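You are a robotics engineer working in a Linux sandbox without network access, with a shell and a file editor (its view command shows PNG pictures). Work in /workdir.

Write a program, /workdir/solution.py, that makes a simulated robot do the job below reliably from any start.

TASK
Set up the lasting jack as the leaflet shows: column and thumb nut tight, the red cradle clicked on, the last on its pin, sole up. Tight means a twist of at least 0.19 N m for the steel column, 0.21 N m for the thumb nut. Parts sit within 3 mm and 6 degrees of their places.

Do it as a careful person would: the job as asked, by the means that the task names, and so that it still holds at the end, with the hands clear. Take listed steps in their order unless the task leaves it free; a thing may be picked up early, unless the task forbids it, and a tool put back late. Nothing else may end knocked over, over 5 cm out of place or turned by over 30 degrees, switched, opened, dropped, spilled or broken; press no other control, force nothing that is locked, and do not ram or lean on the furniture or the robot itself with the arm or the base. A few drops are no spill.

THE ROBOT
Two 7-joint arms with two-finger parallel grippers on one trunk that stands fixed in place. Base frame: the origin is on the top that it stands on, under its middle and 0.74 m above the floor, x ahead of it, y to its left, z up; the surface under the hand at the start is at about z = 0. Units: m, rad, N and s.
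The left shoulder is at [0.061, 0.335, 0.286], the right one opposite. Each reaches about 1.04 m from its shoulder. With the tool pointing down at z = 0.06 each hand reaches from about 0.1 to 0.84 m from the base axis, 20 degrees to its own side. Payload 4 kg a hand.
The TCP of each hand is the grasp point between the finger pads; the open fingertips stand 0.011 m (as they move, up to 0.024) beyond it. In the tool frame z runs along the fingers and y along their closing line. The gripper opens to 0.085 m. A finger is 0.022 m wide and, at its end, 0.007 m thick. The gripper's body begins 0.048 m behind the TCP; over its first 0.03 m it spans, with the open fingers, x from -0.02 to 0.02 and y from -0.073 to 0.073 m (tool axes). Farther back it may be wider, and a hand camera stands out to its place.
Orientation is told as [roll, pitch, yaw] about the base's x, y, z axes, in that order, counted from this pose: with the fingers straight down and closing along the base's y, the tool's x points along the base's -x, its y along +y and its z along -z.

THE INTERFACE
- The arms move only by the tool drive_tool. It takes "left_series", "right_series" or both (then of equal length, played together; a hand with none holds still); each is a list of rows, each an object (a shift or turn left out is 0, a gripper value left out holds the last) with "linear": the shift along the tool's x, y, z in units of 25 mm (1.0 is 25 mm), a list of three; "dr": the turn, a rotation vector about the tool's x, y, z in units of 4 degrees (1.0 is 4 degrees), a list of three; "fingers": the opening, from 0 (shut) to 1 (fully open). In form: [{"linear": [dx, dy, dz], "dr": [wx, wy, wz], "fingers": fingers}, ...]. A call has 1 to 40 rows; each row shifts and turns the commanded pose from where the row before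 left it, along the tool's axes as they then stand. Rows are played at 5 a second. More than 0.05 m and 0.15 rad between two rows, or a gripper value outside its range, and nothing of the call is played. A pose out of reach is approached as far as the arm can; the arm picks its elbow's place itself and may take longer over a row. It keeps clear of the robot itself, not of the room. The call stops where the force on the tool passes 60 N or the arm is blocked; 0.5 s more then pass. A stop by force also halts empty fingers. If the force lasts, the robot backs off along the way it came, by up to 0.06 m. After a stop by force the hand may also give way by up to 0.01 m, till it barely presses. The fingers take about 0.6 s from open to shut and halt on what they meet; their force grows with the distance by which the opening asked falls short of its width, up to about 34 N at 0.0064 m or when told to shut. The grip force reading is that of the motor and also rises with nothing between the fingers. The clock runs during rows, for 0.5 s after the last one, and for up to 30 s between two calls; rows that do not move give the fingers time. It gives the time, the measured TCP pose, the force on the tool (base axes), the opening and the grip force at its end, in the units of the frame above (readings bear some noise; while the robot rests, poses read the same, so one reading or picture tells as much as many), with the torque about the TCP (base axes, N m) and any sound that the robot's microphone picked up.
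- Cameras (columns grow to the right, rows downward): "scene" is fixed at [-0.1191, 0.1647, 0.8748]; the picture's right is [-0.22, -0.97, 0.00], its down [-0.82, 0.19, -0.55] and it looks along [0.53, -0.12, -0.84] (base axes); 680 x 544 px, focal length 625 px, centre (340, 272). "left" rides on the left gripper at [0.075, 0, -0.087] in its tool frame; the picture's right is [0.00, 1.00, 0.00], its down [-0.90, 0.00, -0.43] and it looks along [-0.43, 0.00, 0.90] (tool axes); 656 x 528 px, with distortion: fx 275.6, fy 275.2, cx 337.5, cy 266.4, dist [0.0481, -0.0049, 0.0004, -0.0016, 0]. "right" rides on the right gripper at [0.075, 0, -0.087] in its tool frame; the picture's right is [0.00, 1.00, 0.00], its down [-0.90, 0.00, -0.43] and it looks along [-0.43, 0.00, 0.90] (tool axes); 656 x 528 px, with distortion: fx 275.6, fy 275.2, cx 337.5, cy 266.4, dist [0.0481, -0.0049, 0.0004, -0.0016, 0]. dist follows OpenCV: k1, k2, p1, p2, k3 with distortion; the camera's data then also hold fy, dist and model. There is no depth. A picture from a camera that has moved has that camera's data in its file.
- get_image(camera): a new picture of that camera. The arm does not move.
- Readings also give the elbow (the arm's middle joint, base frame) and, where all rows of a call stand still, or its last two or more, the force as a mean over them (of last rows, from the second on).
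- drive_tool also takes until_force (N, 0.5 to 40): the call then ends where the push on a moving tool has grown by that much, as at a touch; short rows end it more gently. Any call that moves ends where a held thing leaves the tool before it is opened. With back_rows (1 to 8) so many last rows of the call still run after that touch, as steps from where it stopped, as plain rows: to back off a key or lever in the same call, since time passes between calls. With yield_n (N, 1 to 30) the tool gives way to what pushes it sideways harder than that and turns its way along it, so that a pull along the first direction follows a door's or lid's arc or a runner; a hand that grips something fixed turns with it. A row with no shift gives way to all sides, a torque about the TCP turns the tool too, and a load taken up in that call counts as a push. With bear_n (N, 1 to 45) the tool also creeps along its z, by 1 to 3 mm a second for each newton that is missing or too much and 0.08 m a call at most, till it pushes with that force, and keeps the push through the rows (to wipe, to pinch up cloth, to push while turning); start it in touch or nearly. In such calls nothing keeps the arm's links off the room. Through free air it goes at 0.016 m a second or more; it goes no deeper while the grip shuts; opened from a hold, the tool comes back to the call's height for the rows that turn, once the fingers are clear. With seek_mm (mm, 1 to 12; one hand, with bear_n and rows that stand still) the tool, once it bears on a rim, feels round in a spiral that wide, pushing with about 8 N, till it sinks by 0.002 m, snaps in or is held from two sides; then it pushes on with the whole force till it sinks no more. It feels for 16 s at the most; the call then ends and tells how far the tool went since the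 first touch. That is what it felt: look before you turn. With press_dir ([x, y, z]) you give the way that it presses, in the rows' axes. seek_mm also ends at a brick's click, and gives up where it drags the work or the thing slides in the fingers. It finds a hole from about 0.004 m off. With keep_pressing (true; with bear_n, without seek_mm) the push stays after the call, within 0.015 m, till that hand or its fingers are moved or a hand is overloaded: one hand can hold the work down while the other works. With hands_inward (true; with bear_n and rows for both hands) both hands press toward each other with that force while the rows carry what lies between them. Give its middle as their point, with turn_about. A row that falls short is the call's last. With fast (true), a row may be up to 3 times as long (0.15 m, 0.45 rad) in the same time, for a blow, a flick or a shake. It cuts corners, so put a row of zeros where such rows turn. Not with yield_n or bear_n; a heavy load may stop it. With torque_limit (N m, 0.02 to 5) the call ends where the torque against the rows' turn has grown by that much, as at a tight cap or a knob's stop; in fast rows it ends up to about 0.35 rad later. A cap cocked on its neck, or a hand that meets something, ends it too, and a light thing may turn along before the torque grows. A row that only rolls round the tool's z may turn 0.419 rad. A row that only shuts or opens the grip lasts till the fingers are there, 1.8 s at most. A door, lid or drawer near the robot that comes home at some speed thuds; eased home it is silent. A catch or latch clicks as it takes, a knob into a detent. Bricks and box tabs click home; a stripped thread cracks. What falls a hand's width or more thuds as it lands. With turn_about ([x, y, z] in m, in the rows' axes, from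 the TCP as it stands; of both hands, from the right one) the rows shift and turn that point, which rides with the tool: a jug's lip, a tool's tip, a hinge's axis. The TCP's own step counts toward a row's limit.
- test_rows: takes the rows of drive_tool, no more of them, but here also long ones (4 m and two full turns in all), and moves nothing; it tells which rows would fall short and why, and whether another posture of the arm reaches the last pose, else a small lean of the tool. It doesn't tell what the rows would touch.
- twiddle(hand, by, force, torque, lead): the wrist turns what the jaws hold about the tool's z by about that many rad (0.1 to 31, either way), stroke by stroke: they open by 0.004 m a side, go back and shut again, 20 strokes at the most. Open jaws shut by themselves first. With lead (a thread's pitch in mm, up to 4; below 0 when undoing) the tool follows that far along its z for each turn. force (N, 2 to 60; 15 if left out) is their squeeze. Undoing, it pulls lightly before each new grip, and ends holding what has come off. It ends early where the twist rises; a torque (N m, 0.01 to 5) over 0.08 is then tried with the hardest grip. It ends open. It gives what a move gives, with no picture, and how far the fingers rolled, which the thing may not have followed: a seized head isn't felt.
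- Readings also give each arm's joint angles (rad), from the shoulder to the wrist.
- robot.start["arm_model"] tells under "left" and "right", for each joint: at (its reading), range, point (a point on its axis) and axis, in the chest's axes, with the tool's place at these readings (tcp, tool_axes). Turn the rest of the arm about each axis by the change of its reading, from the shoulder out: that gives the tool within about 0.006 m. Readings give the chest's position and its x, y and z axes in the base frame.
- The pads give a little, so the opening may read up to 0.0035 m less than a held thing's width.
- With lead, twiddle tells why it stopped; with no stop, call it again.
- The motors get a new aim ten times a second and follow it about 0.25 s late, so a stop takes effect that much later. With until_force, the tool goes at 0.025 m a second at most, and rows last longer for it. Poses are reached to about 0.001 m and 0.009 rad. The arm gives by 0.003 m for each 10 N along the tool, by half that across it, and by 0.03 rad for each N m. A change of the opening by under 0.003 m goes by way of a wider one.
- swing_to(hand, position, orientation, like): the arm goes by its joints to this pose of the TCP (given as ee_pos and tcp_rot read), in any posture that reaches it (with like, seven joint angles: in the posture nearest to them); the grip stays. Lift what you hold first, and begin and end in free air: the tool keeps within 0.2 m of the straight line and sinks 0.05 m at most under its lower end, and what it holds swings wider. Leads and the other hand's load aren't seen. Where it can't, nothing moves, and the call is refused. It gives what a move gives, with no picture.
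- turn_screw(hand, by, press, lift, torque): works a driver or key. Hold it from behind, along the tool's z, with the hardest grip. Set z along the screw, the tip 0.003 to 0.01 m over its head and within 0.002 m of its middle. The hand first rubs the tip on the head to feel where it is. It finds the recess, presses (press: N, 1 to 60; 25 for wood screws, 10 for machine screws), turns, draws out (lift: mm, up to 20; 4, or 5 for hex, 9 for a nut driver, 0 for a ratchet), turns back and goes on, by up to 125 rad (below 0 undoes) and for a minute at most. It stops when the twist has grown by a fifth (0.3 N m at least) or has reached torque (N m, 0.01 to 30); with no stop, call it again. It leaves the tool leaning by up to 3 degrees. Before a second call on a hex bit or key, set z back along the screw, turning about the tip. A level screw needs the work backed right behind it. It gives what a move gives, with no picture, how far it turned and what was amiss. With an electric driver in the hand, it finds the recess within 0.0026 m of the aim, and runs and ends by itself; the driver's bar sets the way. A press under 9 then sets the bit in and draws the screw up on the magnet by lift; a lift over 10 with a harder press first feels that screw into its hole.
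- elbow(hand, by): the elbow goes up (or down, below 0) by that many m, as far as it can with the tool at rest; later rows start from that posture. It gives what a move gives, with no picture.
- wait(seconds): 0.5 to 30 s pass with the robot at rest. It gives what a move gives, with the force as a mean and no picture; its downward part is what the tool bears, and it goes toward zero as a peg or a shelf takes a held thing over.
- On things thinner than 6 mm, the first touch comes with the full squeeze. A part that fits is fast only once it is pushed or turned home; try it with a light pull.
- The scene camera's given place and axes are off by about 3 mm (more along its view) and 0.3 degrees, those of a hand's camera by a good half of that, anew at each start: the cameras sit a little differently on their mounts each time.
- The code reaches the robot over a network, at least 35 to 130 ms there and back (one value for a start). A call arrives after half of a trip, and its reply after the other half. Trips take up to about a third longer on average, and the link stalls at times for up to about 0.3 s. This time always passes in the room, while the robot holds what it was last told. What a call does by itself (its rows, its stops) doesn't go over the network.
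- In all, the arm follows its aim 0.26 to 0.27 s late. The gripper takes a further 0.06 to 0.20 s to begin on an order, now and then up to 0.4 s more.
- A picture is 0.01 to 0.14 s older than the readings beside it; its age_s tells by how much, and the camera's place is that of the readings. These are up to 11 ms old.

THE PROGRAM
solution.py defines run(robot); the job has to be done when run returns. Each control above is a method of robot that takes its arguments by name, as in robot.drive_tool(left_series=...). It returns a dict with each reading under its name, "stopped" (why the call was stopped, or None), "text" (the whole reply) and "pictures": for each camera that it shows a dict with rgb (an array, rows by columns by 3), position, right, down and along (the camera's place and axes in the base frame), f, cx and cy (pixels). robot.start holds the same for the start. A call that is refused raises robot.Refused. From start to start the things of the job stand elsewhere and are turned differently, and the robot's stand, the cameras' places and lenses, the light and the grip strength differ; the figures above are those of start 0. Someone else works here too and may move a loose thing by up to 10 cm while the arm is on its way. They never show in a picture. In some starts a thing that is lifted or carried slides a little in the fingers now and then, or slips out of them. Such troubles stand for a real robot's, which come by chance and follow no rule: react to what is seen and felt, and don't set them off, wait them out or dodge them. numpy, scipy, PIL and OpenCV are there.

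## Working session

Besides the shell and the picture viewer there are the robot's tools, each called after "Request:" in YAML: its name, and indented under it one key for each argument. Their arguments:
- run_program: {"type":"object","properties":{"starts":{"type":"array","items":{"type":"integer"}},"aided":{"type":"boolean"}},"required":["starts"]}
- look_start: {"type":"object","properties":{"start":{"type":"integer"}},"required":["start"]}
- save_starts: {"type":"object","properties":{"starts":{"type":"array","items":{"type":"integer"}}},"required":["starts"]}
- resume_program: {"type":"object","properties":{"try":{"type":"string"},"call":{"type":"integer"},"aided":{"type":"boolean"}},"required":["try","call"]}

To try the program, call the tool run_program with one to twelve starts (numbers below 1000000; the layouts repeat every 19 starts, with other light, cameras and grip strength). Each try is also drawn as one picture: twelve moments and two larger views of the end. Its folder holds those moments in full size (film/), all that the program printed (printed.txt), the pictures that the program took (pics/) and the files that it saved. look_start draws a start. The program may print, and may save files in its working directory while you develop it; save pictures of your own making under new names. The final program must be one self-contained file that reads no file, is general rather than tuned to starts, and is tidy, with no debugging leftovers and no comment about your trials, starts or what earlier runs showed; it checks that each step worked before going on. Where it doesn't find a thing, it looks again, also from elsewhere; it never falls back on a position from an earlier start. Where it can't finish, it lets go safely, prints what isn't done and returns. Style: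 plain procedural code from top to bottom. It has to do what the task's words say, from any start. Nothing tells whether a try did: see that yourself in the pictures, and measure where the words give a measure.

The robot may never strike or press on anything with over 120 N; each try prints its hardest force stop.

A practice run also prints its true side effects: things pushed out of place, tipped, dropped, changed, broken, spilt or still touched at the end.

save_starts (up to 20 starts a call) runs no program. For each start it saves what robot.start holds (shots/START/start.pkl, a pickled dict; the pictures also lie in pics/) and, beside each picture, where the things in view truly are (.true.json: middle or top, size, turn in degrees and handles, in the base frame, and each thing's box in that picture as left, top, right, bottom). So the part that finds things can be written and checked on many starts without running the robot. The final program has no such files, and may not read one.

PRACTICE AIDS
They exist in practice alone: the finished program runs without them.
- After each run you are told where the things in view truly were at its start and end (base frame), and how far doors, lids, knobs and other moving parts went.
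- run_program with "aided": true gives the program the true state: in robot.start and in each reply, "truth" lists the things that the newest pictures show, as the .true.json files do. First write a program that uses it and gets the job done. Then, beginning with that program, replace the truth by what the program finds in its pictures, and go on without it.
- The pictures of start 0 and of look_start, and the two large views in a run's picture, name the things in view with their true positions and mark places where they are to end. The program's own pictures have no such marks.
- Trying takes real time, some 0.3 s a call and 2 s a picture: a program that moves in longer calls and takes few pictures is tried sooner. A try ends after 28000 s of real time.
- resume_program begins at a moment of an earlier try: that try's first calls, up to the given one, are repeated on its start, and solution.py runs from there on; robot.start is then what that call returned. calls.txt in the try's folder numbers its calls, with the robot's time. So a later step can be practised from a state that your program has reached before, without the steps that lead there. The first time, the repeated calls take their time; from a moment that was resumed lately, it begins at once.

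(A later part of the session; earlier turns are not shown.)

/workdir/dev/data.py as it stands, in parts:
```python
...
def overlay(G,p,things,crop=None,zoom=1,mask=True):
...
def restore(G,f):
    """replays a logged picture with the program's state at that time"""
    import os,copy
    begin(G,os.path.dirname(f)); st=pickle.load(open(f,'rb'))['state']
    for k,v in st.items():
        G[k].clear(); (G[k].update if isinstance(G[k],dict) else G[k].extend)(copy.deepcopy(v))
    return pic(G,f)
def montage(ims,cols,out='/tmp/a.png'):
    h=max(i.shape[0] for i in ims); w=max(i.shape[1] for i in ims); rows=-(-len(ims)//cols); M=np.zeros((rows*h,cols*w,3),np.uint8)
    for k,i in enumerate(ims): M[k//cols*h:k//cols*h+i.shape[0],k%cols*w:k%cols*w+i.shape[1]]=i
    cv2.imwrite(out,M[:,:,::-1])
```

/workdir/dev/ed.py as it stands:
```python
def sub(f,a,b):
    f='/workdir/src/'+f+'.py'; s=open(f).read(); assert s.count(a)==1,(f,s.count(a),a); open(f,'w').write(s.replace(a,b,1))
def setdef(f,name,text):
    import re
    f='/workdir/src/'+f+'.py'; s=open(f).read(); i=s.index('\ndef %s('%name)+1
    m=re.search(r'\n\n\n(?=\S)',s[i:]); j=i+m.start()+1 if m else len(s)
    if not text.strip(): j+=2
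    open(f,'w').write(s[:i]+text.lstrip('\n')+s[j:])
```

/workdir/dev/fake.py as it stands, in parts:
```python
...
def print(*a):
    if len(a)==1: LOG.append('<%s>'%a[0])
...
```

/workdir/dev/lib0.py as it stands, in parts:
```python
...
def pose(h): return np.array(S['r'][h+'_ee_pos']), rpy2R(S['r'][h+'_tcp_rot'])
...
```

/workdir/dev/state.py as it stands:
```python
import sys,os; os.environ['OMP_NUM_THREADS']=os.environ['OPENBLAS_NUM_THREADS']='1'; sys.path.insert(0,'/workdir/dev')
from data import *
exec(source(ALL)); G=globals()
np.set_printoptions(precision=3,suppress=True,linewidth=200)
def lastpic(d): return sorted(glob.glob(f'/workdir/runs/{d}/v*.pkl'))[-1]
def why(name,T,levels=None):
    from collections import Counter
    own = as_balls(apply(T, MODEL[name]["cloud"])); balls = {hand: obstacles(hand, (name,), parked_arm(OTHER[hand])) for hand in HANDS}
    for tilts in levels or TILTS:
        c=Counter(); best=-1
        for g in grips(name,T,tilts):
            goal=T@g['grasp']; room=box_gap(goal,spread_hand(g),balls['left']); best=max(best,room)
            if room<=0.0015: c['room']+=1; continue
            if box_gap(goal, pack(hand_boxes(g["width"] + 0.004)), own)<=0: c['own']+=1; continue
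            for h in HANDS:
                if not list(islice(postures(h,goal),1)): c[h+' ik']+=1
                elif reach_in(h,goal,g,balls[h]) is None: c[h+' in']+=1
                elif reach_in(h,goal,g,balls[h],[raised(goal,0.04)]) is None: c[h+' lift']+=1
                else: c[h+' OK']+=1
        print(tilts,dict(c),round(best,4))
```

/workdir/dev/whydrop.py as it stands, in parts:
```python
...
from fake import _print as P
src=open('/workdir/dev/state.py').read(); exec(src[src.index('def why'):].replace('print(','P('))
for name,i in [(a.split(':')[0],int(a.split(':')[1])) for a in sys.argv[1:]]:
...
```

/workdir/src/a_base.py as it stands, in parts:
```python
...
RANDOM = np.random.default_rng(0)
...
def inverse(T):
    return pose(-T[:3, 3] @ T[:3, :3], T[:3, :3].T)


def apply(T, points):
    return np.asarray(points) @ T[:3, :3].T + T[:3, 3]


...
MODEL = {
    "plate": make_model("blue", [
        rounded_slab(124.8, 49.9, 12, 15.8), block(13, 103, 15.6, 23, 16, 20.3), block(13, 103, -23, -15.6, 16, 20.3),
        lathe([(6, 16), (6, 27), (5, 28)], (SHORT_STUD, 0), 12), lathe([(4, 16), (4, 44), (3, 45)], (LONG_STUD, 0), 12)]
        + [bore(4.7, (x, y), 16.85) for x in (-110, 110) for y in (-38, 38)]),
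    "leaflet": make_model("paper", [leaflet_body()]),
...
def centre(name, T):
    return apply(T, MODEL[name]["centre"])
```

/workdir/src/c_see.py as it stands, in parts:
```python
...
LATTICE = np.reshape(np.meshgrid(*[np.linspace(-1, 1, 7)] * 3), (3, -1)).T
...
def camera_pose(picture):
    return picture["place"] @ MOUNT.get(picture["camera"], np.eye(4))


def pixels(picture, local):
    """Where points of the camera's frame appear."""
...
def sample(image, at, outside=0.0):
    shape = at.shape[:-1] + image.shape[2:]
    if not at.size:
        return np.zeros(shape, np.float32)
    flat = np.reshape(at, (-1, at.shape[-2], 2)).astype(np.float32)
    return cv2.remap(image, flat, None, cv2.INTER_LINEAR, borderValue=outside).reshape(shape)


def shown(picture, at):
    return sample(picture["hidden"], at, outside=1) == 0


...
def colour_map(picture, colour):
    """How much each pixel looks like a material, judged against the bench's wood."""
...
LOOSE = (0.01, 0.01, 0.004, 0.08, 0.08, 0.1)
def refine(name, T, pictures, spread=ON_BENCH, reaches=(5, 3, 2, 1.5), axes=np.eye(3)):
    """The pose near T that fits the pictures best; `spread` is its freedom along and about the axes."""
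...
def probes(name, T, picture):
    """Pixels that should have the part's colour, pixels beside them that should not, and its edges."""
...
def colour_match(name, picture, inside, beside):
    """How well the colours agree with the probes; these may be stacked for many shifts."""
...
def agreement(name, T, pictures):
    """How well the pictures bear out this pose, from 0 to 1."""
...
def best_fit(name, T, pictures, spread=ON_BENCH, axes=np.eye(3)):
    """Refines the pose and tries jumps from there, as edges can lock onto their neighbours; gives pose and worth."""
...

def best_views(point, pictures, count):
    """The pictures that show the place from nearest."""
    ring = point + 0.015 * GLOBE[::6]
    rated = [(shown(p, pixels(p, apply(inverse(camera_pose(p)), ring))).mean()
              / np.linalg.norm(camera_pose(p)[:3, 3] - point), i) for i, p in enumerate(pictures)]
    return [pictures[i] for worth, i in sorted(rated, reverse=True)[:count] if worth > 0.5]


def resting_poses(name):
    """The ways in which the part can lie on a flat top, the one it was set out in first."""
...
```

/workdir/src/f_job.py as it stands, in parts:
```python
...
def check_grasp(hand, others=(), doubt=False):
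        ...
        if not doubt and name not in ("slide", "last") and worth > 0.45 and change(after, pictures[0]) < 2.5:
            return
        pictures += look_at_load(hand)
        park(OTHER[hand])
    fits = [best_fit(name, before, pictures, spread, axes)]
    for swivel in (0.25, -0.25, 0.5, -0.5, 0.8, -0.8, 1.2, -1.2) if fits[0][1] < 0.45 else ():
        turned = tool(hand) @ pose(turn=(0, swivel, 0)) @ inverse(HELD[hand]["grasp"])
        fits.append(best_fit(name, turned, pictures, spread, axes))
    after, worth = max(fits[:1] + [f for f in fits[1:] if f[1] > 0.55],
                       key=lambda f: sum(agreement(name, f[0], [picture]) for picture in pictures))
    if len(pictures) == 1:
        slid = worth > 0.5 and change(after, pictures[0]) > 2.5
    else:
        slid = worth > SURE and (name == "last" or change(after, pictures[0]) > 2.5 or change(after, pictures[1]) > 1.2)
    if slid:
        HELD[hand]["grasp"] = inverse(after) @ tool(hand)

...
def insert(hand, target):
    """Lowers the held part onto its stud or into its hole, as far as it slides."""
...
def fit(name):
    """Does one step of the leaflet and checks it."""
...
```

Request:
run_program:
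  starts: [93,94,95,96,97,98,99,100,101,102,103,104]
  aided: true

```text
start 93: the program ran to its end; ended at 930 s after 430 calls; force stops 0; side effects: none; picture: runs/038_start93/film.png
truly, at the start (base frame, m): brass pin middle [0.42, 0.129, 0.026], turned -83.0 degrees; toe slide middle [0.422, -0.156, 0.057], turned 162.0 degrees; black spacer middle [0.127, 0.024, 0.005], turned 130.0 degrees; green last middle [0.129, 0.157, 0.033], turned 121.0 degrees; steel column middle [0.456, 0.227, 0.038], turned -80.0 degrees; thumb nut middle [0.373, 0.049, 0.009], turned 131.0 degrees; toe cradle middle [0.295, -0.294, 0.011], turned 123.0 degrees; pin holder middle [0.38, 0.33, 0.008], turned -85.0 degrees; leaflet middle [0.625, 0.197, 0.133], turned -81.0 degrees
truly, at the end (base frame, m): brass pin middle [0.29, 0.175, 0.097], turned -82.0 degrees; toe slide middle [0.29, 0.044, 0.073], turned -90.0 degrees; black spacer middle [0.29, 0.013, 0.03], turned 72.0 degrees; green last middle [0.291, 0.133, 0.132], turned 0.0 degrees; steel column middle [0.29, 0.175, 0.054], turned -63.0 degrees; thumb nut middle [0.29, 0.012, 0.044], turned -131.0 degrees; toe cradle middle [0.29, 0.079, 0.131], turned 90.0 degrees
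Setback: the cradle slipped out of the fingers.
The jack is set up.

start 94: the program ran to its end; ended at 977 s after 465 calls; force stops 0; side effects: none; picture: runs/038_start94/film.png
truly, at the start (base frame, m): brass pin middle [0.299, -0.094, 0.026], turned 35.0 degrees; toe slide middle [0.662, -0.186, 0.057], turned -89.0 degrees; black spacer middle [0.602, 0.077, 0.005], turned 111.0 degrees; green last middle [0.189, -0.171, 0.033], turned 154.0 degrees; steel column middle [0.513, 0.088, 0.038], turned 132.0 degrees; thumb nut middle [0.44, -0.152, 0.009], turned -124.0 degrees; toe cradle middle [0.869, -0.057, 0.011], turned -23.0 degrees; leaflet middle [0.553, 0.268, 0.133], turned -2.0 degrees; pin holder middle [0.22, 0.03, 0.008], turned 5.0 degrees
truly, at the end (base frame, m): brass pin middle [0.375, -0.06, 0.097], turned 35.0 degrees; toe slide middle [0.507, -0.06, 0.073], turned 0.0 degrees; black spacer middle [0.538, -0.06, 0.03], turned 66.0 degrees; green last middle [0.417, -0.06, 0.132], turned 89.0 degrees; steel column middle [0.375, -0.06, 0.054], turned -168.0 degrees; thumb nut middle [0.538, -0.06, 0.044], turned -50.0 degrees; toe cradle middle [0.472, -0.06, 0.131], turned 0.0 degrees
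Setback: the cradle slipped out of the fingers.
The jack is set up.

start 95: the program ran to its end; ended at 815 s after 382 calls; force stops 0; side effects: none; picture: runs/038_start95/film.png
truly, at the start (base frame, m): brass pin middle [0.626, 0.162, 0.026], turned -67.0 degrees; toe slide middle [0.116, 0.174, 0.057], turned -100.0 degrees; black spacer middle [0.183, 0.194, 0.005], turned -64.0 degrees; green last middle [0.545, 0.282, 0.033], turned -95.0 degrees; steel column middle [0.538, -0.014, 0.038], turned 78.0 degrees; thumb nut middle [0.118, -0.022, 0.009], turned 37.0 degrees; toe cradle middle [0.322, 0.214, 0.011], turned 18.0 degrees; leaflet middle [0.413, -0.276, 0.133], turned -170.0 degrees
truly, at the end (base frame, m): brass pin middle [0.525, 0.06, 0.097], turned -80.0 degrees; toe slide middle [0.394, 0.06, 0.073], turned -180.0 degrees; black spacer middle [0.363, 0.06, 0.03], turned -49.0 degrees; green last middle [0.483, 0.06, 0.132], turned -91.0 degrees; steel column middle [0.525, 0.06, 0.054], turned 85.0 degrees; thumb nut middle [0.362, 0.06, 0.044], turned 101.0 degrees; toe cradle middle [0.429, 0.06, 0.131], turned 0.0 degrees
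The jack is set up.

start 96: the program ran to its end; ended at 945 s after 449 calls; force stops 0; side effects: none; picture: runs/038_start96/film.png
truly, at the start (base frame, m): brass pin middle [0.301, 0.191, 0.026], turned -93.0 degrees; toe slide middle [0.391, -0.225, 0.057], turned 69.0 degrees; black spacer middle [0.198, -0.083, 0.005], turned 63.0 degrees; green last middle [0.158, 0.096, 0.033], turned 138.0 degrees; steel column middle [0.15, 0.294, 0.038], turned 25.0 degrees; thumb nut middle [0.409, -0.021, 0.009], turned -84.0 degrees; toe cradle middle [0.251, -0.186, 0.011], turned 144.0 degrees; leaflet middle [0.619, -0.025, 0.133], turned -94.0 degrees; pin holder middle [0.38, 0.23, 0.008], turned -85.0 degrees
truly, at the end (base frame, m): brass pin middle [0.29, 0.075, 0.097], turned -96.0 degrees; toe slide middle [0.29, -0.056, 0.073], turned -90.0 degrees; black spacer middle [0.289, -0.088, 0.03], turned 18.0 degrees; green last middle [0.29, 0.033, 0.132], turned -1.0 degrees; steel column middle [0.29, 0.075, 0.054], turned 71.0 degrees; thumb nut middle [0.29, -0.088, 0.044], turned -108.0 degrees; toe cradle middle [0.29, -0.021, 0.131], turned 90.0 degrees
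The jack is set up.

start 97: the program ran to its end; ended at 1286 s after 594 calls; force stops 0; side effects: none; picture: runs/038_start97/film.png
truly, at the start (base frame, m): brass pin middle [0.334, 0.075, 0.026], turned -16.0 degrees; toe slide middle [0.343, -0.265, 0.057], turned 62.0 degrees; black spacer middle [0.339, -0.088, 0.005], turned 170.0 degrees; green last middle [0.161, 0.256, 0.033], turned -178.0 degrees; steel column middle [0.307, 0.193, 0.038], turned -177.0 degrees; thumb nut middle [0.023, -0.214, 0.009], turned 28.0 degrees; toe cradle middle [0.118, -0.128, 0.011], turned -110.0 degrees; leaflet middle [0.518, 0.069, 0.133], turned -82.0 degrees; pin holder middle [0.33, 0.28, 0.008], turned -85.0 degrees
truly, at the end (base frame, m): brass pin middle [0.24, 0.125, 0.097], turned 5.0 degrees; toe slide middle [0.24, -0.006, 0.073], turned -90.0 degrees; black spacer middle [0.24, -0.039, 0.03], turned -146.0 degrees; green last middle [0.241, 0.083, 0.132], turned 0.0 degrees; steel column middle [0.24, 0.125, 0.054], turned -174.0 degrees; thumb nut middle [0.24, -0.038, 0.044], turned -141.0 degrees; toe cradle middle [0.24, 0.029, 0.131], turned 90.0 degrees
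Setback: the pin slipped out of the fingers.
Setback: the nut slipped out of the fingers.
Setback: the fingers closed to 0 mm, which is not the cradle.
Setback: the cradle slipped out of the fingers.
The jack is set up.

start 98: the program ran to its end; ended at 958 s after 430 calls; force stops 0; side effects: none; picture: runs/038_start98/film.png
truly, at the start (base frame, m): brass pin middle [0.376, 0.313, 0.026], turned 63.0 degrees; toe slide middle [0.22, -0.21, 0.057], turned -23.0 degrees; black spacer middle [0.426, -0.335, 0.005], turned -105.0 degrees; green last middle [0.252, 0.272, 0.033], turned 157.0 degrees; steel column middle [0.378, 0.059, 0.038], turned -141.0 degrees; thumb nut middle [0.373, -0.062, 0.009], turned 156.0 degrees; toe cradle middle [0.373, -0.145, 0.011], turned 171.0 degrees; leaflet middle [0.586, 0.032, 0.133], turned -89.0 degrees; pin holder middle [0.38, 0.23, 0.008], turned -85.0 degrees
truly, at the end (base frame, m): brass pin middle [0.29, 0.075, 0.097], turned 17.0 degrees; toe slide middle [0.29, -0.056, 0.073], turned -90.0 degrees; black spacer middle [0.29, -0.087, 0.03], turned -60.0 degrees; green last middle [0.291, 0.033, 0.132], turned 0.0 degrees; steel column middle [0.29, 0.075, 0.054], turned -123.0 degrees; thumb nut middle [0.29, -0.088, 0.044], turned 76.0 degrees; toe cradle middle [0.29, -0.021, 0.131], turned -90.0 degrees
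Setback: the slide did not lie as expected.
The jack is set up.

start 99: the program ran to its end; ended at 932 s after 451 calls; force stops 0; side effects: none; picture: runs/038_start99/film.png
truly, at the start (base frame, m): brass pin middle [0.078, 0.082, 0.026], turned 119.0 degrees; toe slide middle [0.269, -0.095, 0.057], turned 0.0 degrees; black spacer middle [0.359, -0.276, 0.005], turned -64.0 degrees; green last middle [0.264, 0.462, 0.033], turned 0.0 degrees; steel column middle [0.264, 0.2, 0.038], turned 78.0 degrees; thumb nut middle [0.156, 0.045, 0.009], turned -87.0 degrees; toe cradle middle [0.393, -0.15, 0.011], turned 133.0 degrees; leaflet middle [0.561, 0.001, 0.133], turned -93.0 degrees; pin holder middle [0.33, 0.28, 0.008], turned -85.0 degrees
truly, at the end (base frame, m): brass pin middle [0.24, 0.125, 0.097], turned 104.0 degrees; toe slide middle [0.24, -0.007, 0.073], turned -90.0 degrees; black spacer middle [0.241, -0.038, 0.03], turned 27.0 degrees; green last middle [0.241, 0.083, 0.132], turned 0.0 degrees; steel column middle [0.24, 0.125, 0.054], turned 77.0 degrees; thumb nut middle [0.24, -0.038, 0.044], turned -141.0 degrees; toe cradle middle [0.24, 0.028, 0.131], turned 90.0 degrees
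Setback: the slide did not lie as expected.
Setback: the nut slipped out of the fingers.
The jack is set up.

start 100: the program ran to its end; ended at 987 s after 479 calls; force stops 0; side effects: none; picture: runs/038_start100/film.png
truly, at the start (base frame, m): brass pin middle [0.177, 0.21, 0.026], turned 99.0 degrees; toe slide middle [0.194, -0.056, 0.057], turned -176.0 degrees; black spacer middle [0.383, -0.18, 0.005], turned 99.0 degrees; green last middle [0.178, 0.326, 0.033], turned 0.0 degrees; steel column middle [0.355, 0.04, 0.038], turned -77.0 degrees; thumb nut middle [0.25, -0.239, 0.009], turned 52.0 degrees; toe cradle middle [0.306, -0.149, 0.011], turned -152.0 degrees; pin holder middle [0.33, 0.33, 0.008], turned -85.0 degrees; leaflet middle [0.548, -0.039, 0.133], turned -90.0 degrees
truly, at the end (base frame, m): brass pin middle [0.24, 0.175, 0.097], turned 98.0 degrees; toe slide middle [0.24, 0.043, 0.073], turned -90.0 degrees; black spacer middle [0.239, 0.012, 0.03], turned 98.0 degrees; green last middle [0.24, 0.132, 0.132], turned -1.0 degrees; steel column middle [0.24, 0.175, 0.054], turned -59.0 degrees; thumb nut middle [0.24, 0.012, 0.044], turned 63.0 degrees; toe cradle middle [0.24, 0.078, 0.131], turned -90.0 degrees
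Setback: the fingers closed to 0 mm, which is not the cradle.
The jack is set up.

start 101: the program ran to its end; ended at 864 s after 408 calls; force stops 0; side effects: none; picture: runs/038_start101/film.png
truly, at the start (base frame, m): brass pin middle [0.231, 0.12, 0.026], turned 23.0 degrees; toe slide middle [0.36, 0.006, 0.057], turned 78.0 degrees; black spacer middle [0.114, -0.188, 0.005], turned -74.0 degrees; green last middle [0.392, 0.505, 0.033], turned -144.0 degrees; steel column middle [0.375, 0.196, 0.038], turned 147.0 degrees; thumb nut middle [0.2, 0.026, 0.009], turned 148.0 degrees; toe cradle middle [0.294, -0.129, 0.011], turned 109.0 degrees; leaflet middle [0.579, 0.174, 0.133], turned -85.0 degrees; pin holder middle [0.38, 0.33, 0.008], turned -85.0 degrees
truly, at the end (base frame, m): brass pin middle [0.29, 0.175, 0.097], turned 24.0 degrees; toe slide middle [0.29, 0.043, 0.073], turned -90.0 degrees; black spacer middle [0.29, 0.012, 0.03], turned -74.0 degrees; green last middle [0.29, 0.133, 0.132], turned -1.0 degrees; steel column middle [0.29, 0.175, 0.054], turned 147.0 degrees; thumb nut middle [0.29, 0.012, 0.044], turned 112.0 degrees; toe cradle middle [0.29, 0.078, 0.131], turned 90.0 degrees
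The jack is set up.

start 102: the program ran to its end; ended at 4205 s after 1244 calls; force stops 0; side effects: none; picture: runs/038_start102/film.png
truly, at the start (base frame, m): brass pin middle [0.728, -0.17, 0.026], turned 163.0 degrees; toe slide middle [0.223, 0.012, 0.057], turned 5.0 degrees; black spacer middle [0.199, -0.093, 0.005], turned 57.0 degrees; green last middle [0.608, 0.185, 0.033], turned -84.0 degrees; steel column middle [0.432, 0.195, 0.038], turned -85.0 degrees; thumb nut middle [0.166, 0.198, 0.009], turned 177.0 degrees; toe cradle middle [0.427, -0.116, 0.011], turned -51.0 degrees; leaflet middle [0.471, -0.275, 0.133], turned 175.0 degrees; pin holder middle [0.68, -0.03, 0.008], turned -175.0 degrees
truly, at the end (base frame, m): brass pin middle [0.525, 0.06, 0.097], turned -167.0 degrees; toe slide middle [0.348, 0.027, 0.045], turned -82.0 degrees; black spacer middle [0.199, -0.093, 0.005], turned 57.0 degrees; green last middle [0.608, 0.185, 0.033], turned -84.0 degrees; steel column middle [0.525, 0.06, 0.054], turned 27.0 degrees; thumb nut middle [0.166, 0.198, 0.009], turned 177.0 degrees; toe cradle middle [0.427, -0.116, 0.011], turned -51.0 degrees
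Setback: the column slipped out of the fingers.
Setback: the column slipped out of the fingers.
Setback: the slide slipped out of the fingers.
Setback: the fingers closed to 0 mm, which is not the slide.
Setback: the fingers closed to 0 mm, which is not the slide.
Setback: the fingers closed to 0 mm, which is not the slide.
Setback: the fingers closed to 0 mm, which is not the slide.
Setback: the fingers closed to 0 mm, which is not the slide.
Setback: the fingers closed to 0 mm, which is not the slide.
Setback: the slide did not lie as expected.
Setback: the fingers closed to 0 mm, which is not the slide.
Setback: the slide did not lie as expected.
Setback: the fingers closed to 0 mm, which is not the slide.
Setback: the fingers closed to 0 mm, which is not the slide.
Setback: the fingers closed to 0 mm, which is not the slide.
Setback: the fingers closed to 0 mm, which is not the slide.
Setback: the fingers closed to 0 mm, which is not the slide.
Setback: the fingers closed to 0 mm, which is not the slide.
Not done: slide, spacer, nut, cradle, last.

start 103: the program ran to its end; ended at 1067 s after 522 calls; force stops 0; side effects: none; picture: runs/038_start103/film.png
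truly, at the start (base frame, m): brass pin middle [0.387, 0.106, 0.026], turned 146.0 degrees; toe slide middle [0.284, -0.163, 0.057], turned 145.0 degrees; black spacer middle [0.342, -0.264, 0.005], turned 25.0 degrees; green last middle [0.507, 0.38, 0.033], turned -22.0 degrees; steel column middle [0.39, 0.217, 0.038], turned -8.0 degrees; thumb nut middle [0.376, -0.179, 0.009], turned -113.0 degrees; toe cradle middle [0.253, -0.061, 0.011], turned -82.0 degrees; pin holder middle [0.38, 0.33, 0.008], turned -85.0 degrees; leaflet middle [0.594, -0.012, 0.133], turned -72.0 degrees
truly, at the end (base frame, m): brass pin middle [0.29, 0.175, 0.097], turned 146.0 degrees; toe slide middle [0.29, 0.043, 0.073], turned -90.0 degrees; black spacer middle [0.29, 0.011, 0.03], turned -18.0 degrees; green last middle [0.29, 0.133, 0.132], turned 0.0 degrees; steel column middle [0.29, 0.175, 0.054], turned -8.0 degrees; thumb nut middle [0.29, 0.012, 0.044], turned -29.0 degrees; toe cradle middle [0.29, 0.078, 0.131], turned 90.0 degrees
Setback: the fingers closed to 0 mm, which is not the spacer.
Setback: the spacer slipped out of the fingers.
Setback: the cradle slipped out of the fingers.
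The jack is set up.

start 104: the program ran to its end; ended at 1271 s after 613 calls; force stops 0; side effects: none; picture: runs/038_start104/film.png
truly, at the start (base frame, m): brass pin middle [0.431, 0.16, 0.026], turned 28.0 degrees; toe slide middle [0.45, 0.077, 0.057], turned -158.0 degrees; black spacer middle [0.219, -0.003, 0.005], turned -60.0 degrees; green last middle [0.321, 0.636, 0.033], turned 173.0 degrees; steel column middle [0.365, 0.259, 0.038], turned 51.0 degrees; thumb nut middle [0.383, -0.16, 0.009], turned -161.0 degrees; toe cradle middle [0.162, -0.24, 0.011], turned -92.0 degrees; pin holder middle [0.38, 0.43, 0.008], turned -85.0 degrees; leaflet middle [0.639, 0.198, 0.133], turned -96.0 degrees
truly, at the end (base frame, m): brass pin middle [0.29, 0.275, 0.097], turned 48.0 degrees; toe slide middle [0.29, 0.143, 0.073], turned -90.0 degrees; black spacer middle [0.29, 0.112, 0.03], turned -75.0 degrees; green last middle [0.29, 0.233, 0.132], turned 0.0 degrees; steel column middle [0.29, 0.275, 0.054], turned 50.0 degrees; thumb nut middle [0.29, 0.112, 0.044], turned -77.0 degrees; toe cradle middle [0.29, 0.178, 0.131], turned -90.0 degrees
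Setback: the slide slipped out of the fingers.
Setback: the fingers closed to 0 mm, which is not the nut.
Setback: the last slipped out of the fingers.
The jack is set up.
```

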